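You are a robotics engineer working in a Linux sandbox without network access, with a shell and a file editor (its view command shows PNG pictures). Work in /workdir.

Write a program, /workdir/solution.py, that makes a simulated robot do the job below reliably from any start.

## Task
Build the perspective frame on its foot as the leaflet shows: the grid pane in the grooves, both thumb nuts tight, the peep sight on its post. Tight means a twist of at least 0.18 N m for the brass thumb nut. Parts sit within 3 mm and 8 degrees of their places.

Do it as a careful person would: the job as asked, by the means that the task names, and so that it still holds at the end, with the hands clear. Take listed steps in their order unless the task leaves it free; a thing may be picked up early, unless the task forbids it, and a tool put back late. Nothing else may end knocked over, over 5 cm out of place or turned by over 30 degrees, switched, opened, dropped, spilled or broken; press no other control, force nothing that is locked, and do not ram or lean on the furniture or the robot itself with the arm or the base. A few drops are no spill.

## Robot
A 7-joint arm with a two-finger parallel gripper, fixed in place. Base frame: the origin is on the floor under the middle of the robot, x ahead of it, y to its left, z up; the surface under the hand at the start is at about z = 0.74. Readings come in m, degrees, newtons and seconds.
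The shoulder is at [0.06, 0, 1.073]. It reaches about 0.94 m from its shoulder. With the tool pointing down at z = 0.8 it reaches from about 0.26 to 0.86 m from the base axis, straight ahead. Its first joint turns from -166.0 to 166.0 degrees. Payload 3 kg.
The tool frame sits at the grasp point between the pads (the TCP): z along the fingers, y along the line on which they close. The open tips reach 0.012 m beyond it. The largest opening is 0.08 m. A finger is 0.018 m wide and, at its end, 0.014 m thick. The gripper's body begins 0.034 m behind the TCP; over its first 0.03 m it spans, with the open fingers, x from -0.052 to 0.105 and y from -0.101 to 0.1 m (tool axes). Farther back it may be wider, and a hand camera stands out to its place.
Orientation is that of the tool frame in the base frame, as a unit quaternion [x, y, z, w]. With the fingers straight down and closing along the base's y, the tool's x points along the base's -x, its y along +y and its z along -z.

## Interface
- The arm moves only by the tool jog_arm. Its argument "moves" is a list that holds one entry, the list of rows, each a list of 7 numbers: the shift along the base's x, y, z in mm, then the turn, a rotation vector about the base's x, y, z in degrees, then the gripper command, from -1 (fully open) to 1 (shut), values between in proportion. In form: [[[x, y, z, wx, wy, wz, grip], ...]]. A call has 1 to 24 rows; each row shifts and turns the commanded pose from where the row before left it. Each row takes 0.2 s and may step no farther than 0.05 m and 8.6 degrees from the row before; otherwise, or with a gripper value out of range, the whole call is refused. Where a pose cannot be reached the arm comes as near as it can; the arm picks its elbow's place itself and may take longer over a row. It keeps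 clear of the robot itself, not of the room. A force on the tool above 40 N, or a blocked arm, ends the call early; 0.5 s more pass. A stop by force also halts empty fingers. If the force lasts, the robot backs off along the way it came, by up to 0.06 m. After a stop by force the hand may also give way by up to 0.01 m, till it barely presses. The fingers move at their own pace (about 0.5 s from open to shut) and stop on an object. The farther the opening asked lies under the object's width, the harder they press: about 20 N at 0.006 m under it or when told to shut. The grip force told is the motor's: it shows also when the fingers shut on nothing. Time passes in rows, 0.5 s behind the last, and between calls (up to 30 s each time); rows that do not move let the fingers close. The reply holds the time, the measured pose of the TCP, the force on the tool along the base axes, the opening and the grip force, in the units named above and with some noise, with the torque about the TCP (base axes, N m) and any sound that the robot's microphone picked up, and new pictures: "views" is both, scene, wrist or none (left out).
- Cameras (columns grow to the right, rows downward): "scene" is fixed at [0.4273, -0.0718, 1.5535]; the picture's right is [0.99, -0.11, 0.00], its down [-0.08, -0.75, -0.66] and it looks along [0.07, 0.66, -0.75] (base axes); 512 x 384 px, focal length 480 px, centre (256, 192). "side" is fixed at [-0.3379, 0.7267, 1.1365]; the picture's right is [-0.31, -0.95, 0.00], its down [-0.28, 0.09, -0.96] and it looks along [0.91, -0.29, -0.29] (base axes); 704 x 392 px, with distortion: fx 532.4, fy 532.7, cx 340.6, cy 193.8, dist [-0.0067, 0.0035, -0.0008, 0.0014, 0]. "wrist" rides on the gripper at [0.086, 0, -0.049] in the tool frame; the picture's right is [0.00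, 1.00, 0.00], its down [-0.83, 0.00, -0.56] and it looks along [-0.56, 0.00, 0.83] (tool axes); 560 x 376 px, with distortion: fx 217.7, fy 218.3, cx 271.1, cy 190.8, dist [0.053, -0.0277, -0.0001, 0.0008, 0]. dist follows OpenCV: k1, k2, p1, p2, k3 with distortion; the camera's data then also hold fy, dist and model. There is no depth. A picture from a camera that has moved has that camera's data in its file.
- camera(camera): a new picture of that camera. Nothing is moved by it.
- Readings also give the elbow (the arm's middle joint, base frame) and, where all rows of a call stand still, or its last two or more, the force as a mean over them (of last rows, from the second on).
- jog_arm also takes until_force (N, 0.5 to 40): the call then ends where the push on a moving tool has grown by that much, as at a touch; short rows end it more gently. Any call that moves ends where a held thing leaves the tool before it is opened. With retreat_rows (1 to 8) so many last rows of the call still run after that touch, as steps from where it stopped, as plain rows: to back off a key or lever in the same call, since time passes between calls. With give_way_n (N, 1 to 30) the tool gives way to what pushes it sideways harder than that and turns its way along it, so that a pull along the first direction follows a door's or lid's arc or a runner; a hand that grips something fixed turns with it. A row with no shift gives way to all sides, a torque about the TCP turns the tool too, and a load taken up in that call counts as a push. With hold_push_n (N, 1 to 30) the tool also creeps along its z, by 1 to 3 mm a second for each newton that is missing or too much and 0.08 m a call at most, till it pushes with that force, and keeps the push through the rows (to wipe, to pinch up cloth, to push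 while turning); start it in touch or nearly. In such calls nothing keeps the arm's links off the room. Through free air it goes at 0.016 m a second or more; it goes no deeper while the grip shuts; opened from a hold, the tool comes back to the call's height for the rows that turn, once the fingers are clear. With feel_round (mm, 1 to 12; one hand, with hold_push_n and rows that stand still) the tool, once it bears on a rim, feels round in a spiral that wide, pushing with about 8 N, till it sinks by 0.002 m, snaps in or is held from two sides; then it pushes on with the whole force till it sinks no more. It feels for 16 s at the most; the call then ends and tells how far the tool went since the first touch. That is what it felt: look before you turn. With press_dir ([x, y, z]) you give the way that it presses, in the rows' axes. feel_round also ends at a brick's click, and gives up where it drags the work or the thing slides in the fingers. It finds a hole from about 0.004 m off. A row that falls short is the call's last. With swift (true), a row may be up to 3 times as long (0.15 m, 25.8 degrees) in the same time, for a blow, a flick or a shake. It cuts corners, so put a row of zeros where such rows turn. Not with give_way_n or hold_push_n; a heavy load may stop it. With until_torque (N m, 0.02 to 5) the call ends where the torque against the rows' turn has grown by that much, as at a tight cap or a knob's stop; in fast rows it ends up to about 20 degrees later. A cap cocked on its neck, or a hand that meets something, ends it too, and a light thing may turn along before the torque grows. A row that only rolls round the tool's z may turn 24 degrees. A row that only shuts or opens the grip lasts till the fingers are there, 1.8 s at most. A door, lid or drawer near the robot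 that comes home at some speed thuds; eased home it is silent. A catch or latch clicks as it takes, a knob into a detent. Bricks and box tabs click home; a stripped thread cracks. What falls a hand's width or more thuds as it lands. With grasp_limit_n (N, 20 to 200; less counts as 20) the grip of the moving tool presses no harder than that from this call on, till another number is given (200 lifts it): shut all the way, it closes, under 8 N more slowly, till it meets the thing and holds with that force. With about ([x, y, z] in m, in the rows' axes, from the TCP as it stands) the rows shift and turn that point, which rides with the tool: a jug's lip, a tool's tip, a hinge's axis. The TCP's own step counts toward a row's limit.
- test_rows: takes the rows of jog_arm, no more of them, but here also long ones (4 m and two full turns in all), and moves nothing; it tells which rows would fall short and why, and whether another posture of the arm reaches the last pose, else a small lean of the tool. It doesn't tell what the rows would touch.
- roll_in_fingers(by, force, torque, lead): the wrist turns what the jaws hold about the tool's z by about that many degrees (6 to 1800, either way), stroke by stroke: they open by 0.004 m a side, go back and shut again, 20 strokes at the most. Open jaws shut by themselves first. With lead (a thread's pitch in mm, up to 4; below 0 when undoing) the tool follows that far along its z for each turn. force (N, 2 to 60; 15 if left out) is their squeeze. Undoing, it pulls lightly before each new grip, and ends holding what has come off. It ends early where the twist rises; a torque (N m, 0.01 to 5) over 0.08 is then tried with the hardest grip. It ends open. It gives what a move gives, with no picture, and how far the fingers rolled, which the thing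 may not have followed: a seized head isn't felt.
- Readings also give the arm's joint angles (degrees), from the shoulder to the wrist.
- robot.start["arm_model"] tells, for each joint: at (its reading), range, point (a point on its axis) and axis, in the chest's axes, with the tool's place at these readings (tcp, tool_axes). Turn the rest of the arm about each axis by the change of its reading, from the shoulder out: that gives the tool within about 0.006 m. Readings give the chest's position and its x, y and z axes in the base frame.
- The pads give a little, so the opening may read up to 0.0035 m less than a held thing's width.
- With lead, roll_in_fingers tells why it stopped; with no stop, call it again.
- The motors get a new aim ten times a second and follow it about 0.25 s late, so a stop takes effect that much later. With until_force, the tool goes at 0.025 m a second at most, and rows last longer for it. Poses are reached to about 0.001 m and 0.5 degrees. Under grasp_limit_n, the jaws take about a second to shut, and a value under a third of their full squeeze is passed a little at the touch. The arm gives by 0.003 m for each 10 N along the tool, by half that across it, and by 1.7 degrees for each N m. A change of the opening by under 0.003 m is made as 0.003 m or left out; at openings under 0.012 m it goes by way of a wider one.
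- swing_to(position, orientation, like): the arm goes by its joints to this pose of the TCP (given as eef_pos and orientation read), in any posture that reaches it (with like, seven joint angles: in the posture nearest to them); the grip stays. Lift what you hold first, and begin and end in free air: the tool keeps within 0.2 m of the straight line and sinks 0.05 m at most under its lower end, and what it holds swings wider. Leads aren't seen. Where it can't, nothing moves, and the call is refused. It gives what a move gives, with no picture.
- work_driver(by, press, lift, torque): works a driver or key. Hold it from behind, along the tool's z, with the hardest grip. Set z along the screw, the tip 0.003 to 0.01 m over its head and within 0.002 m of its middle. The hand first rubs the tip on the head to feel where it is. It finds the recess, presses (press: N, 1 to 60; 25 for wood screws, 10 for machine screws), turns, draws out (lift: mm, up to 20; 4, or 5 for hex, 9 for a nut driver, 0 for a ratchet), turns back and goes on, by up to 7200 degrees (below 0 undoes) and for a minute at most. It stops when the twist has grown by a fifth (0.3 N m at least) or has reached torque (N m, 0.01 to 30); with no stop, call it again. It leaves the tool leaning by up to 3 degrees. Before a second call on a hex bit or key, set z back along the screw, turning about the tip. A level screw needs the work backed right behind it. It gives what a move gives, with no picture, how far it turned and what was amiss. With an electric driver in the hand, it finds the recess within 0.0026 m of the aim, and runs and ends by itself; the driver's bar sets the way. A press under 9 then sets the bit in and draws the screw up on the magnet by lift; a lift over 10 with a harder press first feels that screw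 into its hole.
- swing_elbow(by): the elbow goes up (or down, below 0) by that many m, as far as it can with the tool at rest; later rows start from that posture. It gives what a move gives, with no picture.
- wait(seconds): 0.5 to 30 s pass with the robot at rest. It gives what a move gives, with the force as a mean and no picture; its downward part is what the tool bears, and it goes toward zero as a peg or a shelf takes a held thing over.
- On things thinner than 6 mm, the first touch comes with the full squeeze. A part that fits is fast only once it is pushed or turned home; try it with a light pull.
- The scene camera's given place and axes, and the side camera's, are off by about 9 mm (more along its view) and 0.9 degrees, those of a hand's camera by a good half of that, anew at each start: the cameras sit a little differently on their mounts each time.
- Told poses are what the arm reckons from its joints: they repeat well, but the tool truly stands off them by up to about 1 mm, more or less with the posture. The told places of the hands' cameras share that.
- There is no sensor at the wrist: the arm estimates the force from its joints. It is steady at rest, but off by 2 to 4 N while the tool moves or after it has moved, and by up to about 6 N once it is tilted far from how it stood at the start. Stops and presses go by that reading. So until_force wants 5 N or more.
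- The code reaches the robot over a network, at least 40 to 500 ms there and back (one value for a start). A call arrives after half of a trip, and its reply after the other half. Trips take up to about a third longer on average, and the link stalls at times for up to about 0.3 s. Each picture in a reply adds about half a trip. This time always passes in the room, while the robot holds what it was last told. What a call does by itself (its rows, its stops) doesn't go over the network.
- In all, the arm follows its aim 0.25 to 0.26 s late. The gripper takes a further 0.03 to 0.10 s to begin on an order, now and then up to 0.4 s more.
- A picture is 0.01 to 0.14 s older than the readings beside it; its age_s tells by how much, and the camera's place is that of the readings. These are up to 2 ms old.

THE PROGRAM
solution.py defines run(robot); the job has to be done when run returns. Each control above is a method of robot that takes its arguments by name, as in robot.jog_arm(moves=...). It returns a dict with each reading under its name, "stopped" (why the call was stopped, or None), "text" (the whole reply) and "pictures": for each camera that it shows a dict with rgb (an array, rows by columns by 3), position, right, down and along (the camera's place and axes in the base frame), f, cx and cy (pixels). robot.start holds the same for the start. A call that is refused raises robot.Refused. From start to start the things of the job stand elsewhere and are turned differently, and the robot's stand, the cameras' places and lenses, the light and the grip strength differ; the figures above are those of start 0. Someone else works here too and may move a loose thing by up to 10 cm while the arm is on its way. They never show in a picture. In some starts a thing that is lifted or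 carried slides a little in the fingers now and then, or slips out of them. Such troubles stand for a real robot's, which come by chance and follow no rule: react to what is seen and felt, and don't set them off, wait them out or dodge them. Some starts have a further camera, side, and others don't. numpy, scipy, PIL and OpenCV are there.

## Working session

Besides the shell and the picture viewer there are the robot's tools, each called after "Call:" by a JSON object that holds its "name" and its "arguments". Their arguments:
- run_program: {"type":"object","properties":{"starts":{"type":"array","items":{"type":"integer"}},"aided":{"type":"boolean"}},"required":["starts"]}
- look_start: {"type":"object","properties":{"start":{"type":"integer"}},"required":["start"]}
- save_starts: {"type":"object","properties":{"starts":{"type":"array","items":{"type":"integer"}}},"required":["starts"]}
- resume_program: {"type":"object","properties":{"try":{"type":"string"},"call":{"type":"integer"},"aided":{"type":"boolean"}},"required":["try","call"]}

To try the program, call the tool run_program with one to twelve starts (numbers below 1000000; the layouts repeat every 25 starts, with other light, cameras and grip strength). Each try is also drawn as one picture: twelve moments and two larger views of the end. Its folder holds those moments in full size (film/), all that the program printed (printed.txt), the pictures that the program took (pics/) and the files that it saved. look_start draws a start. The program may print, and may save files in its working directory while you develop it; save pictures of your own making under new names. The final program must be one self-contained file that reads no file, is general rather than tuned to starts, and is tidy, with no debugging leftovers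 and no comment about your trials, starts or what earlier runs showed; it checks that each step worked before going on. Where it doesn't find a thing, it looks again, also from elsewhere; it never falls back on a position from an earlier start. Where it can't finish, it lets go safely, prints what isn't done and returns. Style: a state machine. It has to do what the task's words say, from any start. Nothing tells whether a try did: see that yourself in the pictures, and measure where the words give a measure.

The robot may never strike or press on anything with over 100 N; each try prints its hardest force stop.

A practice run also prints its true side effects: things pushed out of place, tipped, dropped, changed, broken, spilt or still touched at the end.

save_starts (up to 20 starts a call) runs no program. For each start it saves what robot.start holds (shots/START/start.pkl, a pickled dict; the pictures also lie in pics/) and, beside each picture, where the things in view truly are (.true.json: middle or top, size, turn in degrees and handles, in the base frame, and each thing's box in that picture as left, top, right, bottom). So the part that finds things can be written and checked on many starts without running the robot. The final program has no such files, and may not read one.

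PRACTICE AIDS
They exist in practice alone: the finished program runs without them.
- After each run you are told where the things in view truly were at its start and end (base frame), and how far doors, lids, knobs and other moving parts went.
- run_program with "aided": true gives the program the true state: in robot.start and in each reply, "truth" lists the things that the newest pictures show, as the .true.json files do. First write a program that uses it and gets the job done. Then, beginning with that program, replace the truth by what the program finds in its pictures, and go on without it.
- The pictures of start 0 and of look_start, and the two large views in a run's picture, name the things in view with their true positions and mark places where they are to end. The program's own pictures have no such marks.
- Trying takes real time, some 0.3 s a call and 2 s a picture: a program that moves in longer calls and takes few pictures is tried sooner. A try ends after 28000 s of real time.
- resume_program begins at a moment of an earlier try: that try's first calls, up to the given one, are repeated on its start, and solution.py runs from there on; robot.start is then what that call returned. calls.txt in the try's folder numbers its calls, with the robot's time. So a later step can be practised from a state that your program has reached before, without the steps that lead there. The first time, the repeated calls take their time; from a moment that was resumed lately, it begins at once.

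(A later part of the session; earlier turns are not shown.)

```bash
cd /workdir && for r in 214 204; do awk '/== carry the sill/{f=1} /== choose the right/{exit} f' runs/029_start$r/debug.txt | grep -v "   \.[0-9]\|^==\|foot" | sed 's/slid .*\] SLID/SLID/; s/ slid .*//' | cut -c1-140 | tail -15; echo; done
```

```text
  wiggled  [0.19 0.31 0.06 | 0.05 0.14 -0.08] h 119.9 (-22.1) t 109 F [-0.9  1.3  2.7] 
  lowered  [0.27 0.18 -0.07 | 0.04 -0.11 0.08] h 118.2 (-23.8) t 110 F [-1.   1.6 -2.9]  the force on the tool changed by
  hold 0.40 [0.03 0.31 0.29 | 0.01 -0.05 0.27] SLID
SETBACK the sill does not go in
      truth lipped sill [-0.4 59.4 45.6] yaw -180 tilt 0
  guess sill ('0.65 0.65', '(0.2,59.7,45.1) z[ 0.01 -0.    1.  ] x-0')
  picking 21.2 (-303.4,44.7,117.5) z[ 0.    0.61 -0.79] x90 grasp [  0.    -5.48 105.14] 0.023 0.041 
  refit 0.67 0.74 [0.29 -0.17 0.22 | 0.00 0.06 -0.05] [0.56 -0.98 -0.01 | -0.00 0.00 0.25]
  opening 22.6
      truth grooved stile [-303.7   49.6  117.7] yaw 0 tilt 1
  hold 0.67 [-0.03 0.12 0.06 | 0.38 0.16 0.05]
  parking True (74.7,-64.9,142.2) z[-0.52  0.31 -0.8 ] x150 (70.0,-62.0,91.6) z[0. 0. 1.] x60
  REFUSED it found no way there; nothing moved
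      truth grooved stile [ 69.9 -61.4  91.5] yaw 60 tilt 0
  guess stile ('0.71 0.71', '(70.2,-62.2,91.5) z[-0. -0.  1.] x59')

  lowered  [0.05 0.09 0.03 | 0.04 0.05 -0.03] h 134.2 (-7.8) t 145 F [-0.4  0.4  0.6] 
  wiggled  [0.12 0.26 0.02 | 0.04 0.05 -0.03] h 130.0 (-12.0) t 150 F [-2.3  0.1  2.1] 
  wiggled  [-0.17 0.22 0.02 | 0.04 0.05 -0.03] h 127.6 (-14.4) t 155 F [-0.6  1.4  1. ] 
  lowered  [-0.35 -0.18 0.04 | 0.04 0.05 -0.03] h 1.2 (-140.8) t 163 F [-2.1  1.4  1.2]  the force on the tool changed by
      truth lipped sill [ 0.6 59.4 45.1] yaw -180 tilt 0
  inspect 0.75 225 [0.38 0.44 0.13 | 1.27 0.09 -0.09]
  picking 16.7 (-303.6,45.7,100.0) z[ 0.    0.5  -0.87] x90 grasp [ 0.   -4.5  87.79] 0.023 0.041 
  refit 0.80 0.88 [0.62 -0.37 0.47 | 0.03 0.02 -0.07] [0.37 -0.59 0.01 | -0.00 0.00 0.37]
  opening 22.7
      truth grooved stile [-302.1   49.2  118.1] yaw 0 tilt 0
  hold 0.86 [-0.09 0.15 -0.24 | -0.08 0.06 0.01]
  parking True (-66.3,-27.3,124.4) z[-0.43  0.25 -0.87] x150 (-70.0,-25.0,91.7) z[-0. -0.  1.] x60
  REFUSED it found no way there; nothing moved
      truth grooved stile [-70.8 -26.2  91.1] yaw 60 tilt 0
  guess stile ('0.88 0.88', '(-70.8,-26.3,91.7) z[-0. -0.  1.] x60')
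```

```bash
cd /workdir && wc -l src/*.py && cat build.sh && cat src/f_job.py
```

```text
   244 src/a_geometry.py
   225 src/b_models.py
   425 src/c_vision.py
   165 src/d_arm.py
   348 src/e_plan.py
   590 src/f_job.py
  1997 total
#!/bin/bash
cd /workdir
cat src/a_geometry.py dbg.py src/[b-z]_*.py > solution.py && python -c "import solution"


# --------------------------------------------------------------------------------------
# The job, as a state machine. Each state does one thing, checks it, and names the next state
# --------------------------------------------------------------------------------------
OVERVIEW = [(-110, -70, 250, 10, 0), (-250, -110, 250, 90, 12), (-130, -40, 250, 175, 0), (0, -70, 240, 235, 18),
            (70, -40, 240, 180, 12), (280, -100, 240, 165, 0), (230, -120, 240, 90, 15), (0, -130, 240, 90, -18),
            (130, -90, 240, 10, 0)]
RINGS = [(1, 0, 0), (1.5, -70, 20), (1.25, 40, -25), (0.7, -130, 0)]
HUNCH, FOUND, SURE = 0.25, 0.48, 0.58
TWISTS = [0.25] * 4 + [0.22] * 4
TRIES, PICKS, FAULTS = 10, 14, 4
ENTRY = 14 * MM
SEATED = 2 * MM
HOLD_DOUBT = np.r_[np.array([0.18, 0.3, 0.34]) * MM, np.radians([0.3, 0.4, 0.1])]
SLIDE = np.r_[np.array([2, 0, 2]) * MM, np.radians([0.5, 4, 0.2])]
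SUPPORT = operator.attrgetter("support")


class Setback(Exception):
    """A step did not go as it should."""


class NoWay(Setback):
    """The hand cannot get there."""


class Part:
    """place is None while the part is in the hand or not found. merit tells how well the pictures bear the place out."""

    def __init__(self, kind):
        self.kind = kind
        self.place = self.seat = None
        self.pictures, self.merit, self.confirmed = [], 0.0, False


class Bench:
    """Where everything is believed to be."""

    def __init__(self):
        self.board = self.foot = None
        self.parts = [Part(kind) for kind in (PANE, SILL, RAIL, STILE, STILE, POST, NUT, NUT, SIGHT)]

    def things(self, without=None):
        things = [(BOARD, self.board), (FOOT, self.foot), (ROOM, self.board)]
        return things + [(part.kind.shape, part.place) for part in self.parts if part is not without and part.place is not None]

    def move_foot(self, foot):
        for part in self.parts:
            if part.seat:
                part.place = foot @ inverse(self.foot) @ part.place
        self.foot = foot


def apart(shape, first, second):
    """How far any corner of the shape moves from one place to the other."""
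    return np.linalg.norm(carry(first, shape.hull) - carry(second, shape.hull), axis=1).max()


class Job:
    """hold is the tool's pose in the axes of the part that it holds, grasp the same as it was first felt or seen."""

    def __init__(self, robot):
        self.robot = robot
        self.arm = Arm(robot)
        self.bench = Bench()
        self.seats = leaflet_steps()
        self.mount, self.scene_camera, self.pale = CAMERA_MOUNT, None, None
        self.seat = self.part = self.origin = None
        self.hold = self.grasp = self.width = self.doubt = None
        self.twin = self.lean = self.release = None
        self.tries = self.picks = self.faults = self.rounds = 0
        self.trouble = ""

    def run(self):
        state = self.survey
        state = DEBUG.resume(self) or state  # DEBUG
        while state:
            DEBUG.state(self, state)  # DEBUG
            try:
                state = state()
            except (Setback, self.robot.Refused) as setback:
                DEBUG.say('SETBACK', setback)  # DEBUG
                self.trouble = str(setback)
                self.tries += 1
                state = self.recover if self.tries < TRIES else self.give_up if self.tries == TRIES else self.finish

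    # ---- moving ----
    def planner(self, part=None):
        planner = Planner(self.arm.linkage, self.bench, part, self.seat)
        if self.hold is not None:
            planner.slack = SLACKS[-1]
        return planner

    def check_hold(self):
        arm = self.arm
        if self.hold is None or (abs(arm.opening - self.width) < 1.5 * MM and "left the tool" not in arm.stopped):
            return
        arm.rest(3)
        self.width, self.faults = arm.opening, FAULTS
        if arm.opening > 1.5 * MM:
            raise Setback(f"the {self.part.kind.name} turned in the fingers")
        self.hold = None
        raise Setback(f"the {self.part.kind.name} slipped out of the fingers")

    def expect(self, arrived):
        why = self.arm.stopped
        self.check_hold()
        if not arrived:
            raise Setback(f"the hand was stopped: {why}")

    def travel(self, goal, opening=None):
        """Takes the hand, and what it holds, to the goal over everything in the way. An empty hand arrives with the opening."""
        arm = self.arm
        if opening is not None and opening < arm.opening - 1 * MM:
            arm.grip(opening)
        load = np.zeros((0, 3)) if self.hold is None else carry(inverse(self.hold), self.part.kind.skin)
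        way, over = offset(arm.pose, goal), None
        if np.linalg.norm(way[:3]) > 12 * MM or np.linalg.norm(way[3:]) > 0.1:
            start = arm.aim
            route = self.planner().route(start, arm.joints, goal, round(arm.opening, 3), load)
            if route is None:
                raise NoWay("there is no free way for the hand")
            top, over, joints = route
            if top is not start:
                self.expect(arm.move(top))
            self.expect(arm.swing(over, joints))
        if over is not goal:
            self.expect(arm.move(goal) if self.hold is None else arm.move(goal, until_force=14))
        if opening is not None and opening > arm.opening + 1 * MM:
            arm.grip(opening)

    def set_down(self, tool, opening):
        """Lowers the held part until it bears on something or the tool is at this pose, and lets it go."""
        self.travel(shift(z=APPROACH) @ tool)
        for way, force in ((8 * MM, 9), (0, 6)):
            if not self.arm.move(shift(z=way) @ tool, until_force=force):
                break
        self.check_hold()
        self.let_go(opening)

    def let_go(self, opening):
        self.hold = None
        self.arm.grip(opening)
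        self.expect(self.arm.move(pose(withdrawal(self.arm.pose) * APPROACH) @ self.arm.aim))

    def aim(self, height, aside=(0, 0)):
        """The tool pose that puts the held part this high over its seat."""
        return self.bench.foot @ shift(*aside) @ self.seat.course(height, self.lean) @ self.twin @ self.hold

    def height(self):
        return (self.arm.pose - self.aim(0))[2, 3]

    def lower(self, bottom=-4 * MM):
        """Lowers the part along its course, slowly where it may meet something. True if it met nothing."""
        top, slow = self.height(), self.seat.depth - ENTRY
        heights = np.r_[np.arange(top, slow, -2 * MM), np.arange(min(top, slow), 6 * MM, -5 * MM),
                        np.arange(min(top, slow, 6 * MM), bottom, -2 * MM)][1:]
        heights = np.r_[heights[heights > bottom], bottom]
        free = all(self.arm.follow([self.aim(height) for height in stretch], until_force=force)
                   for stretch, force in ((heights[heights >= slow], 5), (heights[heights < slow], 8)))
        self.check_hold()
        DEBUG.err(self, 'lowered')  # DEBUG
        return free

    def wiggle(self, sink=3 * MM):
        """Works the part to and fro over the spot that it is aimed at, while it sinks a little."""
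        heights = self.height() - np.linspace(0.8 * MM, sink, 23)
        way = [self.aim(height, 1.7 * MM * math.sin(row * np.pi / 2) * turn(Z, 23 * row)[:2, 0]) for row, height in enumerate(heights)]
        self.expect(self.arm.follow(way))
        DEBUG.err(self, 'wiggled')  # DEBUG

    def feel(self):
        self.arm.rest(3, hold_push_n=self.seat.press, feel_round=2, press_dir=[0, 0, -1])
        DEBUG.err(self, 'felt')  # DEBUG

    # ---- looking ----
    def look(self):
        self.arm.rest(views="wrist")
        picture = Picture(self.arm.reply["pictures"]["wrist"], self.arm, self.mount)
        DEBUG.picture(self)  # DEBUG
        self.check_hold()
        return picture

    def look_from(self, tools):
        pictures = []
        for tool in tools:
            with contextlib.suppress(NoWay):
                self.travel(tool, FULL_OPENING)
                pictures.append(self.look())
        if len(pictures) < 2:
            raise Setback("the camera cannot get a good view")
        return pictures

    def overview(self, rise):
        """Pictures of the whole bench; from other places each time that it has been looked over in vain."""
        wider, back, twist = RINGS[self.rounds % len(RINGS)]
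        self.rounds += 1
        planner = self.planner()
        views = [self.bench.board @ spot(x * wider, y + back, z + rise, heading + twist) @ turn(Y, pitch) @ POINTING_DOWN
                 for x, y, z, heading, pitch in OVERVIEW]
        return self.look_from([view[0] for view in map(planner.within_reach, views) if view])

    def recognise(self, part, pictures):
        """Whether the pictures show the part where it was, in a free holder or on its course into the seat."""
        bench, kind, seat = self.bench, part.kind, self.seat
        things = bench.things(part)
        taken = np.array([place[:3, 3] for _, place in things])
        guesses = [bench.board @ holder for holder in HOLDERS.get(kind, ())]
        guesses = [guess for guess in guesses if np.linalg.norm(taken - guess[:3, 3], axis=1).min() > 0.02]
        if part.place is not None:
            guesses.append(part.place)
        if part is self.part:
            guesses += [bench.foot @ seat.course(height) @ turn(Y, cocked) for height in np.arange(0, seat.depth, 4 * MM)
                        for cocked in ((0, 2, -2, 4, -4) if kind in (SILL, RAIL) else (0,))]
        best = Search(pictures, kind, self.pale, things, bench.board).expected(guesses)
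        DEBUG.say('  guess', kind.name, best and ('%.2f %.2f' % (best.merit, best.support), DEBUG.where(best.place, kind)))  # DEBUG
        part.pictures, part.merit = pictures, best.merit if best else 0.0
        part.place = best.place if part.merit > SURE else None
        return part.place is not None

    def search(self, part, pictures, bar):
        """Whether the pictures show the part anywhere, with at least this merit."""
        fit = Search(pictures, part.kind, self.pale, self.bench.things(part), self.bench.board).best() if part.kind is not PANE else None
        DEBUG.say('  search', part.kind.name, fit and ('%.2f' % fit.merit, DEBUG.where(fit.place, part.kind)))  # DEBUG
        if fit and fit.merit > bar:
            part.place, part.merit = fit.place, fit.merit
        return part.place is not None

    def locate(self, pictures):
        """Finds all loose parts anew: first those that are where they are expected, then the others, longest first."""
        loose = sorted((part for part in self.bench.parts if not part.seat), key=lambda part: part is self.part)
        missing = [part for part in loose if not self.recognise(part, pictures)]
        for part in self.bench.parts:
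            part.confirmed = False
            if part in missing:
                self.search(part, pictures, HUNCH if part is self.part else FOUND)

    def measure_hold(self, picture, suspect=False):
        """Finds in the picture just how the part sits in the fingers. False if it has slid; a suspect needs less proof."""
        kind, tool, things = self.part.kind, picture.tool, self.bench.things()

        def fitted(slip):
            return Fit([picture], kind.shape, tool @ slip @ inverse(self.grasp), self.doubt + SLIDE, things, (6, 4, 3, 2, 1.5, 1.5), tool)

        steady = slid = Fit([picture], kind.close_up, tool @ inverse(self.grasp), self.doubt, things, (3, 2, 1.5, 1.5), tool)
        if kind is not PANE:
            slid = fitted(np.eye(4))
            if slid.support < 0.55:
                other = max((fitted(shift(x * MM, 0, z * MM) @ turn(Y, pitch)) for x, z in ((0, 0), (4, 0), (-4, 0), (0, 4), (0, 8))
                             for pitch in (0, 5, -5, 11, -11, 18, -18, 27, -27)), key=SUPPORT)
                DEBUG.say('  other %.2f' % other.support, DEBUG.step(offset(tool, other.place @ self.grasp)))  # DEBUG
                slid = other if other.support > slid.support + 0.15 else slid
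        proof = max(0.4, steady.support + (0.06 if suspect else 0.2))
        moved = slid.support > proof and apart(kind.shape, slid.place, steady.place) > 1.2 * MM
        DEBUG.say('  hold %.2f' % steady.support, DEBUG.step(offset(tool, steady.place @ self.grasp)), 'slid %.2f' % slid.support, DEBUG.step(offset(tool, slid.place @ self.grasp)), 'SLID' * bool(moved))  # DEBUG
        self.hold = inverse((slid if moved else steady).place) @ tool
        DEBUG.fit(picture, [(kind.shape, tool @ inverse(self.hold))])  # DEBUG
        if moved:
            self.grasp, self.faults = self.hold, self.faults + 1
        elif steady.support < 0.3 and kind.colour == "wood":
            self.faults = FAULTS
        return not moved and self.faults < FAULTS

    def pane_has_slid(self):
        """Whether the scene camera, which sees the held pane from the side, shows it elsewhere than it should be."""
        tool, things = self.arm.pose, self.bench.things()
        picture = Picture(self.robot.camera(camera="scene")["pictures"]["scene"])
        picture.camera, picture.screens = self.scene_camera, [(PALM, tool), (finger_shape(0.004, 1.5), tool)]
        steady = Fit([picture], PANE.shape, tool @ inverse(self.hold), HOLD_DOUBT * 4, things, (2, 1.5, 1.5), tool)
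        slid = max((Fit([picture], PANE.shape, tool @ shift(z=z * MM) @ turn(Y, pitch) @ inverse(self.hold), HOLD_DOUBT + SLIDE, things, frame=tool)
                    for z in (0, 6, 12) for pitch in (0, 4, -4, 8, -8, 12, -12, 17, -17, 23, -23)), key=SUPPORT)
        DEBUG.say('  scene steady %.2f best %.2f n%.0f' % (steady.support, slid.support, slid.amount), DEBUG.step(offset(tool, slid.place @ self.hold)))  # DEBUG
        return slid.amount > 25 and slid.support > steady.support + 0.1 and apart(PANE.shape, slid.place, tool @ inverse(self.hold)) > 6 * MM

    def measure_foot(self, picture):
        bench = self.bench
        screens = [thing for thing in bench.things() if thing[0] is not FOOT]
        if self.hold is not None:
            screens.append((self.part.kind.shape, picture.tool @ inverse(self.hold)))
        fit = Fit([picture], FOOT, bench.foot, spread(0.6, 0.3, 0.05, 0.1), screens, (3, 2, 1.5, 1.5), picture.tool)
        DEBUG.say('  foot %.2f %.0f' % (fit.support, fit.amount), DEBUG.step(offset(bench.foot @ self.seat.place, fit.place @ self.seat.place)))  # DEBUG
        DEBUG.fit(picture, [(FOOT, fit.place)])  # DEBUG
        if fit.support > 0.5:
            bench.move_foot(fit.place)

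    # ---- states ----
    def survey(self):
        """Finds the board from afar, then the foot and the parts from above."""
        arm, bench = self.arm, self.bench
        scene = Picture(self.robot.start["pictures"]["scene"])
< truncated lines 303-312 >
...BUG
        self.rounds = 0
        return self.choose

    def review(self):
        """Looks the bench over again, since a part that fell or was moved may have disturbed others."""
        pictures = self.overview(50)
        for part in self.bench.parts:
            if part.kind is POST:
                part.seat = None
        self.locate(pictures)
        if self.part.place is None:
            raise Setback(f"the {self.part.kind.name} is nowhere to be seen")
        self.part.merit = 0.0
        return self.choose

    def choose(self):
        """Takes up the first step of the leaflet that is not done, with the part that is nearest to it."""
        bench = self.bench
        seat = next((seat for seat in self.seats if seat not in [part.seat for part in bench.parts]), None)
        if seat is None:
            return self.finish
        if self.seat is None or self.seats.index(seat) > self.seats.index(self.seat):
            self.tries = self.picks = self.rounds = 0
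        if seat is not self.seat:
            target = (bench.foot @ seat.place)[:3, 3]
            self.seat, self.part = seat, min((part for part in bench.parts if part.kind is seat.kind and not part.seat),
                                             key=lambda part: np.inf if part.place is None else np.linalg.norm(part.place[:3, 3] - target))
        part = self.part
        if part.place is None:
            return self.review
        if part.merit < SURE:
            return self.find
        if part.kind is not NUT and seat.holds(inverse(bench.foot) @ part.place):
            part.seat = seat
            return self.choose
        return self.pick

    def find(self):
        """Looks for the part from close by where it is believed to be."""
        part, before = self.part, self.part.place
        pictures = self.look_from(self.planner().viewpoints(carry(before, part.kind.shape.middle), 3))
        if not self.recognise(part, pictures) and not self.search(part, pictures, FOUND):
            raise Setback(f"the {part.kind.name} is not where it seemed to be")
        part.merit, part.confirmed, self.rounds = 1.0, True, 0
        return self.choose

    def pick(self):
        """Grasps the part. One that is already on its way into the seat is not lifted."""
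        arm, bench, part, seat = self.arm, self.bench, self.part, self.seat
        kind, planner = part.kind, self.planner(part)
        self.picks += 1
        if self.picks > PICKS:
            raise Setback(f"{seat.name} does not go into place")
        on_course = seat.holds(inverse(bench.foot) @ part.place, 4 * MM, seat.depth - 0.5 * MM)
        picking = planner.picking(part.place, not on_course and kind is not PANE)
        if picking is None:
            part.merit = 0.0
            raise Setback(f"there is no way to grasp the {kind.name}")
        effort, number, tool, opening = picking
        grasp, square, width = inverse(part.place) @ tool, grasps_of(kind).poses[number], grasps_of(kind).widths[number]
        DEBUG.say('  picking %.1f' % effort, DEBUG.where(tool), 'grasp', grasp[:3, 3] * 1000, width, opening, 'on course' * bool(on_course))  # DEBUG
        back = pose(withdrawal(tool) * APPROACH)
        self.travel(back @ tool, opening)
        if not self.refit(self.look()):
            return self.find
        tool = part.place @ grasp
        self.expect(arm.move(pose(withdrawal(tool) * 25 * MM) @ tool))
        self.expect(arm.move(tool, until_force=10))
        arm.grip(0)
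        DEBUG.say('  opening %.1f' % (arm.opening * 1000))  # DEBUG
        askew = abs(offset(square, grasp)[3])
        if not max(1.5 * MM, width - 4 * MM) < arm.opening < width + 4 * MM + askew * 20 * MM:
            self.let_go(opening)
            raise Setback(f"the fingers missed the {kind.name}")
        self.hold = self.grasp = nudge(square, offset(tool, arm.pose) * [1, 0, 1, 0, 1, 0])
        self.doubt = HOLD_DOUBT + [0, 0, 0, askew, 0, 0]
        self.width = min(arm.opening, width + 0.5 * MM) if askew > 0.1 else arm.opening
        self.faults, self.release = 0, opening
        self.origin, part.place, part.confirmed = part.place, None, False
        if on_course:
            self.twin = min(kind.twins, key=lambda twin: apart(kind.shape, bench.foot @ seat.place @ twin, self.origin))
            self.lean = 0.0
            return self.tighten if kind is NUT else self.press
        self.expect(arm.move(shift(z=max(APPROACH, planner.lift(self.origin))) @ arm.aim, until_force=20))
        return self.examine

    def refit(self, picture):
        """Brings the part's place up to date with a picture from just above it. False if it seems to be gone."""
        part, kind, things = self.part, self.part.kind, self.bench.things(self.part)
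        flat = angle_between(kind.levelled(part.place)[:3, 2], part.place[:3, 2]) < 1.5
        guess = kind.levelled(part.place) if flat else part.place
        fit = Fit([picture] + part.pictures, kind.shape, guess, spread(1, 0.5, 0.02 if flat else 1, 2), things, (3, 2, 1.5, 1.5))
        close = Fit([picture], kind.close_up, fit.place, spread(0.7, 0.3, 0.02 if flat else 0.5, 1), things, (5, 4, 3, 2, 1.5, 1.5))
        DEBUG.say('  refit %.2f %.2f' % (fit.support, close.support), DEBUG.step(offset(part.place, fit.place)), DEBUG.step(offset(fit.place, close.place)))  # DEBUG
        DEBUG.fit(picture, [(kind.shape, close.place)])  # DEBUG
        part.place = close.place if close.support > 0.5 else fit.place
        return close.support > 0.35 or part.confirmed

    def examine(self):
        """Sees how the part is held. If that is unclear, or has done no good, the part is to be grasped anew."""
        if self.part.kind is PANE:
            self.hold = self.grasp = min((twin @ self.grasp for twin in PANE.twins), key=lambda hold: np.abs(hold - PANE_HOLD).sum())
            self.doubt = HOLD_DOUBT
            return self.regrip if self.faults else self.carry
        if self.part.kind is not SIGHT:
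            self.measure_hold(self.look(), self.faults > 0)
        return self.park if self.faults >= FAULTS else self.carry

    def carry(self):
        """Takes the held part to just over its seat, or to a parking place if it can't be seated like this."""
        seating = self.planner(self.part).seating(self.hold, self.width, self.arm.joints)
        if seating is None:
            return self.regrip if self.part.kind is PANE else self.park
        self.twin, self.lean, self.release = seating
        DEBUG.say('  seating', self.lean, self.release, DEBUG.where(self.aim(0)))  # DEBUG
        self.travel(self.aim(self.seat.depth + HOVER))
        picture = self.look()
        steady = self.measure_hold(picture)
        self.measure_foot(picture)
        if not steady:
            return self.park if self.faults >= FAULTS else self.carry
        if self.part.kind is PANE:
            return self.regrip if self.pane_has_slid() else self.slot
        return self.insert

    def park(self):
        """Sets the part down where it can be grasped in a better way."""
        parking = self.planner(self.part).parking(self.hold, self.width)
        _, place, tool, opening = parking or (0, self.origin, self.origin @ self.hold, self.width + 7 * MM)
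        DEBUG.say('  parking', parking is not None, DEBUG.where(tool), DEBUG.where(place, self.part.kind))  # DEBUG
        self.set_down(tool, opening)
        self.part.place = place
        return self.find

    def regrip(self):
        """Stands the pane on its edge and slides the loosened fingers to its middle, where the camera looks down one end."""
        arm = self.arm
        place = self.planner(self.part).standing(self.hold)
        if place is None:
            raise Setback("there is no place to stand the grid pane")
        DEBUG.say('  standing', DEBUG.where(place), DEBUG.where(place @ self.hold))  # DEBUG
        self.travel(shift(z=30 * MM) @ place @ self.hold)
        if arm.move(shift(z=10 * MM) @ place @ self.hold, until_force=9):
            arm.move(shift(z=-4 * MM) @ place @ self.hold, 2 * MM, until_force=6)
        self.check_hold()
        arm.grip(13 * MM)
        arrived = arm.move(place @ PANE_HOLD, 12 * MM)
        arm.grip(0)
        self.hold = nudge(PANE_HOLD, offset(place @ PANE_HOLD, arm.pose) * [1, 0, 1, 0, 1, 0])
        self.width, self.doubt, self.faults = PANE_SIZE[1] * MM, HOLD_DOUBT * [1, 1, 1, 1, 0.1, 1], 0
        self.expect(arrived)
        picture = self.look()
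        along = pane_shift(picture, picture.tool @ inverse(self.hold))
        DEBUG.say('  along %.2f' % (along * 1000))  # DEBUG
        self.hold = self.grasp = shift(x=-along) @ self.hold
        DEBUG.fit(picture, [(PANE.shape, picture.tool @ inverse(self.hold))])  # DEBUG
        self.expect(arm.move(shift(z=30 * MM) @ arm.aim))
        return self.carry

    def insert(self):
        self.expect(self.arm.move(self.aim(self.seat.depth + 5 * MM), until_force=10))
        DEBUG.err(self, 'over')  # DEBUG
        return self.tighten if self.part.kind is NUT else self.press

    def press(self):
        """Works the part down its course until it is home.

        A bar would cock in the fingers if one end caught under a rod's thin tip, so it is always worked past there.
        """
        seat, remedies = self.seat, [self.wiggle, self.wiggle, self.feel]
        shoulder = seat.depth - ROD_TIP
        if seat.guide and self.height() > shoulder + 3 * MM and self.lower(shoulder + 1.5 * MM):
            self.wiggle(self.height() - shoulder + 2 * MM)
            self.wiggle(2 * MM)
        self.lower()
        fruitless, lowest = 0, self.height()
        while self.height() > SEATED:
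            cocked = seat.guide and not self.measure_hold(self.look(), True)
            if cocked or fruitless == len(remedies):
                self.faults += FAULTS // 2
                raise Setback(f"{seat.name} does not go in")
            remedies[fruitless]()
            self.lower()
            fruitless += 1
            if self.height() < lowest - 6 * MM:
                fruitless, lowest = 0, self.height()
        self.let_go(self.release)
        return self.inspect

    def slot(self):
        """Feeds the pane into one groove and then the other, each corner shaking across its groove as it sinks."""
        arm, seat = self.arm, self.seat
        end = math.copysign(1, self.hold[0, 3] + 20 * MM)

        def tipped(height, inward, raised, aside=0.0, askew=0.0):
            corner = spot(end * PANE_SIZE[0] / 2, 0, 0, 90 - end * 90)
            tip = corner @ spot(-inward, aside, 0, askew) @ turn(Y, raised) @ inverse(corner)
            return self.aim(seat.depth + height * MM) @ inverse(self.hold) @ tip @ self.hold

        self.faults += 1
        parts = np.linspace(0, 1, 24)
        shake = np.sin(parts * 8 * np.pi)
        self.expect(arm.move(tipped(4, 3, 2.5)))
        DEBUG.err(self, 'over')  # DEBUG
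        self.expect(arm.follow([tipped(1.5 - 5.5 * part, 3, 2.5, 1.6 * side) for part, side in zip(parts, shake)]))
        DEBUG.err(self, 'first')  # DEBUG
        self.expect(arm.move(tipped(-4, -1.2, 2.5), 1.5 * MM))
        DEBUG.err(self, 'pushed')  # DEBUG
        self.expect(arm.follow([tipped(-4, -1.2, 2 - 2 * part, 0, 0.8 * side) for part, side in zip(parts, shake)]))
        DEBUG.err(self, 'second')  # DEBUG
        top = np.inf
        while 8 * MM < self.height() < top - 3 * MM:
            top = self.height()
            self.lower()
        if self.height() > 8 * MM:
            raise Setback("the grid pane does not go into its grooves")
        self.let_go(self.release)
        return self.inspect

    def tighten(self):
        """Sets the nut on its rod and turns it until it bears on the rail and the twist has risen."""
        arm = self.arm
        self.lower()
        seated, self.hold, twists = self.aim(0), None, 0
        for torque in TWISTS:
            arm.read(self.robot.roll_in_fingers(by=200 if twists else 1800, force=15, torque=torque, lead=1))
            DEBUG.say('  rolled', [x[:60] for x in arm.reply["text"].split(chr(10)) if x.startswith(('fingers', 'strokes', 'stopped', 'sound'))], 'z %.1f' % ((arm.pose - seated)[2, 3] * 1000))  # DEBUG
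            twists = twists + 1 if "rose to the torque" in arm.stopped else 0
            if twists == 2 or (arm.pose - seated)[2, 3] < -5 * MM:
                break
        self.let_go(self.release)
        if twists < 2:
            raise Setback(f"{self.seat.name} does not get tight")
        return self.inspect

    def inspect(self):
        """Checks in a picture that the part is in its seat."""
        part, bench = self.part, self.bench
        picture = self.look()
        self.measure_foot(picture)
        place = bench.foot @ self.seat.place @ self.twin
        fit = Fit([picture], part.kind.close_up, place, spread(1, 1, 1, 10 if part.kind is NUT else 2), bench.things())
        DEBUG.say('  inspect %.2f %.0f' % (fit.support, fit.amount), DEBUG.step(offset(place, fit.place)))  # DEBUG
        DEBUG.fit(picture, [(part.kind.shape, fit.place)])  # DEBUG
        part.place = fit.place
        if fit.support < 0.45 or not self.seat.holds(inverse(bench.foot) @ fit.place):
            return self.find
        part.seat = self.seat
        return self.choose

    def recover(self):
        """Backs the hand off. A part that is well into its seat is let go there, not drawn out again."""
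        arm = self.arm
        if self.hold is not None and self.lean is not None and self.part.kind is not PANE:
            place = arm.pose @ inverse(self.hold)
            if self.seat.holds(inverse(self.bench.foot) @ place, 4 * MM, self.seat.depth - ENTRY):
                self.let_go(self.release)
                self.part.place = place
                return self.find
        rise = 30 * MM
        if self.hold is not None:
            rise = max(rise, self.planner(self.part).lift(arm.pose @ inverse(self.hold)))
        arm.move(shift(z=rise) @ arm.pose, until_force=15)
        self.check_hold()
        return self.examine if self.hold is not None else self.review if self.part else self.survey

    def give_up(self):
        """Sets down what the hand still holds."""
        if self.hold is not None:
            self.park()
        return self.finish

    def finish(self):
        """Clears the hand away, and tells what is left undone."""
        if self.hold is not None:
            self.arm.move(shift(z=-0.3) @ self.arm.pose, until_force=8)
            self.arm.grip(self.width + 12 * MM)
        self.arm.move(shift(z=80 * MM) @ self.arm.pose, until_force=15)
        undone = [seat.name for seat in self.seats if seat not in [part.seat for part in self.bench.parts]]
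        print(f"Stopped because {self.trouble}. Not done: {', '.join(undone)}." if undone else "The frame is built.")
        return None


def run(robot):
    job = Job(robot)
    try:  # DEBUG
        job.run()  # DEBUG
    finally:  # DEBUG
        DEBUG.save()  # DEBUG
```

```bash
cd /workdir && cat src/a_geometry.py src/d_arm.py
```

```text
import contextlib
import functools
import itertools
import math
import operator

import cv2
import numpy as np
from scipy import ndimage
from scipy.spatial import cKDTree
from scipy.spatial.transform import Rotation

MM = 1e-3
X, Y, Z = np.eye(3)


# --------------------------------------------------------------------------------------
# Poses (4 x 4 matrices, metres) and solids
# --------------------------------------------------------------------------------------
def pose(position=(0, 0, 0), rotation=None):
    matrix = np.eye(4)
    matrix[:3, 3] = position
    if rotation is not None:
        matrix[:3, :3] = rotation
    return matrix


def shift(x=0.0, y=0.0, z=0.0):
    return pose((x, y, z))


def turn(axis, degrees):
    vector = np.asarray(axis, float) * math.radians(degrees)
    return pose(rotation=cv2.Rodrigues(vector)[0])


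def inverse(matrix):
    return np.linalg.inv(matrix)


def carry(matrix, points):
    """Points moved by a pose, or by each of a stack of poses."""
    if matrix.ndim > 2:
        return points @ np.swapaxes(matrix[..., :3, :3], -1, -2) + matrix[..., None, :3, 3]
    return points @ matrix[:3, :3].T + matrix[:3, 3]


def stack(positions, rotation_vectors):
    poses = np.tile(np.eye(4), (len(positions), 1, 1))
    poses[:, :3, :3] = Rotation.from_rotvec(rotation_vectors).as_matrix()
    poses[:, :3, 3] = positions
    return poses


def rotation_vector(rotation):
    return Rotation.from_matrix(rotation[:3, :3]).as_rotvec()


def slant(tools):
    """How far the fingers point away from straight down, in degrees."""
    return np.degrees(np.arccos(np.clip(-tools[..., 2, 2], -1, 1)))


def nudge(matrix, step):
    """The pose shifted by step[:3] and turned by step[3:], both in its own axes."""
    return matrix @ pose(step[:3], cv2.Rodrigues(np.array(step[3:], float))[0])


def offset(first, second):
    """The step that nudges the first pose onto the second."""
    between = inverse(first) @ second
    return np.r_[between[:3, 3], rotation_vector(between)]


def unit(vector):
    return vector / np.maximum(np.linalg.norm(vector, axis=-1, keepdims=True), 1e-12)


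def angle_between(first, second):
    return math.degrees(math.acos(np.clip(unit(first) @ unit(second), -1, 1)))


def ramp(value, low, high):
    return np.clip((value - low) / (high - low), 0, 1)


def rectangle(x0, x1, y0, y1):
    return np.array([[x0, y0], [x1, y0], [x1, y1], [x0, y1]], float)


def centred(width, depth, x=0.0, y=0.0):
    return rectangle(x - width / 2, x + width / 2, y - depth / 2, y + depth / 2)


def ring(diameter, x=0.0, y=0.0, sides=20):
    angles = np.arange(sides) * 2 * np.pi / sides
    return np.c_[x + diameter / 2 * np.cos(angles), y + diameter / 2 * np.sin(angles)]


ALONG_X = pose(rotation=np.c_[Y, Z, X])
ALONG_Y = pose(rotation=np.c_[X, Z, -Y])


class Shape:
    """A rigid thing as convex solids plus the lines that show on it. Sizes are given in mm."""

    def __init__(self, spacing=2.0):
        self.spacing = spacing
        self.solids = []
        self.corners = []
        self.lines = []

    def solid(self, outline, low, high, frame=np.eye(4)):
        sides = np.roll(outline, -1, 0) - outline
        outward = unit(np.c_[sides[:, 1], -sides[:, 0], np.zeros(len(sides))])
        normals = np.vstack([outward, Z, -Z]) @ frame[:3, :3].T
        reach = np.r_[np.sum(outward[:, :2] * outline, 1), high, -low] * MM
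        self.solids.append((normals, reach + normals @ frame[:3, 3]))
        corners = np.vstack([np.c_[outline, np.full(len(outline), z)] for z in (low, high)])
        self.corners.append(carry(frame, corners * MM))
        return self

    def line(self, start, end, first, second, frame=np.eye(4), kind=0):
        """A line between two faces. Kind 0 is a crease, 1 shows only in outline, 2 is a dark stroke, 3 a hole's rim."""
        start, end = np.array(start, float), np.array(end, float)
        count = max(1, round(np.linalg.norm(end - start) / self.spacing))
        points = start + (np.arange(count)[:, None] + 0.5) / count * (end - start)
        axes = np.array([unit(end - start), first, second]) @ frame[:3, :3].T
        self.lines.append(np.c_[carry(frame, points * MM), np.tile(np.r_[axes.ravel(), kind], (count, 1))])
        return self

    def mark(self, outline, level, facing=1, frame=np.eye(4), kind=0):
        for start, end in zip(outline, np.roll(outline, -1, 0)):
            self.line((*start, level), (*end, level), facing * Z, facing * Z, frame, kind)
        return self

    def bore(self, diameter, x, y, low, high, frame=np.eye(4)):
        outline = ring(diameter, x, y, 12)
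        return self.mark(outline, high, 1, frame, 3).mark(outline, low, -1, frame, 3)

    def prism(self, outline, low, high, frame=np.eye(4), pieces=None, ends=(True, True)):
        for piece in [outline] if pieces is None else pieces:
            self.solid(piece, low, high, frame)
        following = np.roll(outline, -1, 0)
        sides = following - outline
        outward = unit(np.c_[sides[:, 1], -sides[:, 0], np.zeros(len(sides))])
        for k, (start, end) in enumerate(zip(outline, following)):
            for level, cap, shown in ((low, -Z, ends[0]), (high, Z, ends[1])):
                if shown:
                    self.line((*start, level), (*end, level), outward[k], cap, frame)
            rounded = outward[k] @ outward[k - 1] > 0.8
            self.line((*start, low), (*start, high), outward[k], outward[k - 1], frame, int(rounded))
        return self

    def finish(self):
        table = np.vstack(self.lines) if self.lines else np.zeros((0, 13))
        self.points, self.tangents, self.first, self.second = (table[:, k:k + 3] for k in (0, 3, 6, 9))
        self.kinds = table[:, 12].astype(int)
        self.hull = np.vstack(self.corners) if self.corners else self.points
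        self.middle = (self.hull.min(0) + self.hull.max(0)) / 2
        self.radius = np.linalg.norm(self.hull - self.middle, axis=1).max()
        return self

    def blocks(self, eye, points, margin=0.25 * MM):
        """Which of the points this shape hides from the eye (both in the shape's own axes)."""
        hidden = np.zeros(len(points), bool)
        rays = points - eye
        along = np.clip(rays @ (self.middle - eye) / np.sum(rays * rays, 1), 0, 1)
        near = np.flatnonzero(np.linalg.norm(eye + along[:, None] * rays - self.middle, axis=1) < self.radius + abs(margin))
        if not len(near):
            return hidden
        for normals, reach in self.solids:
            slope = rays[near] @ normals.T
            slope[np.abs(slope) < 1e-12] = 1e-12
            meet = (reach - margin - normals @ eye) / slope
            enter = np.where(slope < 0, meet, 0).max(1)
            leave = np.where(slope > 0, meet, 1).min(1)
            hidden[near] |= enter < leave
        return hidden

    def holds(self, points, margin=0.0):
        """Which of the points (in the shape's own axes) lie inside it, or within the margin of it."""
        inside = np.zeros(points.shape[:-1], bool)
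        for normals, reach in self.solids:
            inside |= (points @ normals.T - reach).max(-1) < margin
        return inside

    def skin(self, spacing, depth=0.0):
        """Points spread over the surface, moved inward by depth."""
        found = []
        for (normals, reach), corners in zip(self.solids, self.corners):
            low, high = corners.min(0) + depth, corners.max(0) - depth
            steps = [np.linspace(a, b, max(2, math.ceil((b - a) / spacing) + 1)) for a, b in zip(low, high)]
            grid = np.stack(np.meshgrid(*steps), -1).reshape(-1, 3)
            beyond = grid @ normals.T - reach + depth
            outmost = beyond.max(1)
            near = np.abs(outmost) < spacing / 2
            grid = grid[near] - normals[beyond[near].argmax(1)] * outmost[near, None]
            found.append(grid[(grid @ normals.T - reach + depth).max(1) < 0.3 * MM])
        return np.vstack(found)


class Relief:
    """The height of things over the table, on a millimetre grid in the board's axes."""

    SIZE = np.array([1200, 900])

    def __init__(self, board, things):
        self.back = inverse(board)
        self.heights = np.zeros(self.SIZE, np.float32)
        self.layers = {0: self.heights}
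        for shape, place in things:
            for solid, corners in zip(shape.solids, shape.corners):
                self.add(*solid, corners, self.back @ place)

    def cells(self, points):
        return np.clip(np.rint(points[..., :2] / MM + self.SIZE / 2).astype(int), 0, self.SIZE - 1)

    def add(self, normals, reach, corners, place):
        cells = self.cells(carry(place, corners))
        low, high = cells.min(0), cells.max(0) + 1
        normals = normals @ place[:3, :3].T
        xs, ys = ((np.arange(low[k], high[k]) - self.SIZE[k] / 2) * MM for k in (0, 1))
        top, bottom = np.full((len(xs), len(ys)), np.inf), -np.inf
        for (x, y, z), limit in zip(normals, reach + normals @ place[:3, 3]):
            level = (limit - x * xs[:, None] - y * ys) / math.copysign(max(abs(z), 1e-6), z)
            top, bottom = (np.minimum(top, level), bottom) if math.copysign(1, z) > 0 else (top, np.maximum(bottom, level))
        patch = self.heights[low[0]:high[0], low[1]:high[1]]
        patch[:] = np.where(top > bottom, np.maximum(patch, top), patch)

    def gaps(self, points, berth=0):
        """How high points lie over whatever stands within berth (mm) of them."""
        if berth not in self.layers:
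            form = cv2.MORPH_ELLIPSE if berth < 12 else cv2.MORPH_RECT
            self.layers[berth] = cv2.dilate(self.heights, cv2.getStructuringElement(form, (2 * berth + 1,) * 2))
        points = carry(self.back, points)
        cells = self.cells(points)
        return points[..., 2] - self.layers[berth][cells[..., 0], cells[..., 1]]

    def settle(self, places, points):
        """The poses raised or lowered until the points (in their axes) just touch what is under them."""
        places = places.copy()
        places[..., 2, 3] -= self.gaps(carry(places, points)).min(-1)
        return places


# --------------------------------------------------------------------------------------
# The arm: its joints, and the moves that it is asked to make
# --------------------------------------------------------------------------------------
UPPER_ARM = np.array([0.0825, 0.0, 0.316])
FOREARM = np.array([-0.0825, 0.0, 0.384])
WRIST_OFFSET = 0.088
HAND_LENGTH = 0.207
FULL_OPENING = 0.08


def about(axis, angles):
    """A stack of rotation matrices, one for each angle (radians)."""
    return Rotation.from_rotvec(np.asarray(angles)[:, None] * axis).as_matrix()


def roll_bend_roll(rotations):
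    return np.c_[np.arctan2(rotations[:, 1, 2], rotations[:, 0, 2]),
                 np.arccos(np.clip(rotations[:, 2, 2], -1, 1)),
                 np.arctan2(rotations[:, 2, 1], -rotations[:, 2, 0])]


class Linkage:
    """Forward and inverse kinematics for stacks of poses. Joint angles are in degrees."""

    def __init__(self, start):
        model = start["arm_model"]
        self.shoulder = np.array(start["chest position"]) + model["point"][0]
        self.low, self.high = np.array(model["range"]).T

    def forward(self, joints):
        """The tool poses, elbows and wrists at these joint angles."""
        q = np.radians(np.atleast_2d(joints)).T
        upper = about(Z, q[0]) @ about(Y, q[1]) @ about(Z, q[2])
        lower = upper @ about(Y, q[3])
        hand = lower @ about(Z, q[4]) @ about(Y, q[5])
        elbow = self.shoulder + upper @ UPPER_ARM
        wrist = elbow + lower @ FOREARM
        tools = np.tile(np.eye(4), (len(wrist), 1, 1))
        tools[:, :3, :3] = hand @ about(Z, q[6])
        tools[:, :3, 3] = wrist + hand @ [-WRIST_OFFSET, 0, HAND_LENGTH]
        return tools, elbow, wrist

    def solve(self, tools, swivel=0.0):
        """Joint angles with the elbow swung out by swivel, and how far the wrist is from the shoulder."""
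        fingers = tools[:, :3, 2]
        hub = tools[:, :3, 3] - HAND_LENGTH * fingers - self.shoulder
        first, second = np.linalg.norm(UPPER_ARM), np.linalg.norm(FOREARM)
        kinks = math.atan2(UPPER_ARM[0], UPPER_ARM[2]), math.atan2(-FOREARM[0], FOREARM[2])
        along = hub
        for _ in range(6):
            outward = unit(along - np.sum(along * fingers, 1)[:, None] * fingers)
            wrist = hub - WRIST_OFFSET * outward
            stretch = np.linalg.norm(wrist, axis=1)
            bend = np.arccos(np.clip((stretch ** 2 - first ** 2 - second ** 2) / (2 * first * second), -1, 1))
            lift = np.arccos(wrist[:, 2] / stretch) - kinks[0]
            lift -= np.arctan2(second * np.sin(bend), first + second * np.cos(bend))
            heading = np.arctan2(wrist[:, 1], wrist[:, 0])
            upper = about(unit(wrist), np.radians(swivel + 0 * bend)) @ about(Z, heading) @ about(Y, lift)
            lower = upper @ about(Y, bend + sum(kinks))
            along = lower[:, :, 2]
        base = roll_bend_roll(upper)
        backward = np.cos(base[:, 0] - heading) < 0
        base[backward] = base[backward] * [1, -1, 1] - np.pi * np.sign(base[backward]) * [1, 0, 1]
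        joints = np.degrees(np.c_[base, bend + sum(kinks), roll_bend_roll(lower.transpose(0, 2, 1) @ tools[:, :3, :3])])
        middle = (self.low[6] + self.high[6]) / 2
        joints[:, 6] = (joints[:, 6] - middle + 180) % 360 + middle - 180
        settled = np.abs(np.sum(along * np.cross(outward, fingers), 1)) < 0.02
        return joints, np.where(settled, stretch, np.inf)

    def strain(self, joints, stretch):
        """How awkward these postures are: 0 is at ease, infinity is out of reach."""
        room = np.minimum(joints - self.low, self.high - joints).min(1)
        strain = np.maximum(0, (stretch - 0.695) / 0.011) ** 2 + np.maximum(0, (18 - room) / 10) ** 2
        strain += np.maximum(0, (35 - joints[:, 5]) / 15) ** 2 + np.maximum(0, (np.abs(joints[:, 4]) - 100) / 40) ** 2
        return np.where((stretch < 0.7175) & (room > 3) & (joints[:, 5] > 14), strain, np.inf)

    def posture(self, tools):
        """The easiest posture for each tool pose, and its strain."""
        tools = np.reshape(tools, (-1, 4, 4))
        joints, stretch = self.solve(tools)
        strain = self.strain(joints, stretch)
        cramped = np.flatnonzero((strain > 1) & (stretch < 0.705))
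        for swivel in (30, -30, 55, -55) if len(cramped) else ():
            other, reach = self.solve(tools[cramped], swivel)
            cost = self.strain(other, reach) + abs(swivel) / 25
            better = cost < strain[cramped]
            joints[cramped[better]], strain[cramped[better]] = other[better], cost[better]
        return joints, strain


class Arm:
    """Moves the tool. pose is where it stands, aim where it was last told to stand."""

    ROW_SHIFT = 0.045
    ROW_TURN = 8.3
    ROWS = 24

    def __init__(self, robot):
        self.robot = robot
        self.linkage = Linkage(robot.start)
        self.squeeze = -1.0
        self.read(robot.start)

    def read(self, reply):
        self.reply = reply
        self.aim = self.pose = pose(reply["eef_pos"], Rotation.from_quat(reply["orientation"]).as_matrix())
        self.joints = np.array(reply["joint angles"], float)
        self.force = np.array(reply["ft_force"], float)
        self.torque = np.array(reply["ft_torque"], float)
        self.opening = reply["opening"]
        self.stopped = reply["stopped"] or ""
        DEBUG.reply(self)  # DEBUG
        return not self.stopped

    def follow(self, way, **options):
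        """Runs through these poses, as a rule one to a row. True if nothing stopped it."""
        way = [aim for start, end in zip([self.aim, *way], way) for aim in between(start, end, self.ROW_SHIFT)]
        for first in range(0, len(way), self.ROWS):
            rows, aims = [], [self.aim]
            for goal in way[first:first + self.ROWS]:
                last = aims[-1]
                row = np.r_[(goal - last)[:3, 3] / MM, np.degrees(rotation_vector(goal @ inverse(last)))].round(1)
                rows.append([*row.tolist(), self.squeeze])
                aims.append(pose(last[:3, 3] + row[:3] * MM, cv2.Rodrigues(np.radians(row[3:]))[0] @ last[:3, :3]))
            arrived = self.read(self.robot.jog_arm(moves=[rows], **options))
            if "on the row's line" in self.stopped:
                passed = [aim for start, end in zip(aims, aims[1:]) for aim in between(start, end, 0.2 * MM)]
                self.aim = min(passed, key=lambda aim: np.linalg.norm((aim - self.pose)[:3, 3]))
            elif arrived:
                self.aim = pose((self.pose if "hold_push_n" in options else aims[-1])[:3, 3], aims[-1][:3, :3])
            if not arrived:
                return False
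        return True

    def move(self, goal, pace=ROW_SHIFT, **options):
        return self.follow(between(self.aim, goal, pace), **options)

    def rest(self, rows=1, **options):
        return self.follow([self.aim] * rows, **options)

    def grip(self, opening):
        self.squeeze = float(np.clip(1 - 2 * opening / FULL_OPENING, -1, 1))
        self.rest()

    def swing(self, goal, joints):
        try:
            arrived = self.read(self.robot.swing_to(position=goal[:3, 3].tolist(), like=joints.tolist(),
                                                    orientation=Rotation.from_matrix(goal[:3, :3]).as_quat().tolist()))
        except self.robot.Refused as refusal:
            DEBUG.say('  REFUSED', refusal)  # DEBUG
            steps = math.ceil(np.abs(joints - self.joints).max() / 3) + 2
            return self.follow([*self.linkage.forward(np.linspace(self.joints, joints, steps))[0][1:-1], goal])
        if arrived:
            self.aim = goal
        return arrived


def between(start, goal, pace):
    """Poses on the straight way to the goal, no further apart than pace or than a row may turn."""
    way, twist = (goal - start)[:3, 3], rotation_vector(goal @ inverse(start))
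    count = max(1, math.ceil(max(np.linalg.norm(way) / pace, math.degrees(np.linalg.norm(twist)) / Arm.ROW_TURN) - 1e-6))
    parts = np.arange(1, count + 1)[:, None] / count
    return stack(start[:3, 3] + parts * way, parts * twist) @ pose(rotation=start[:3, :3])
```

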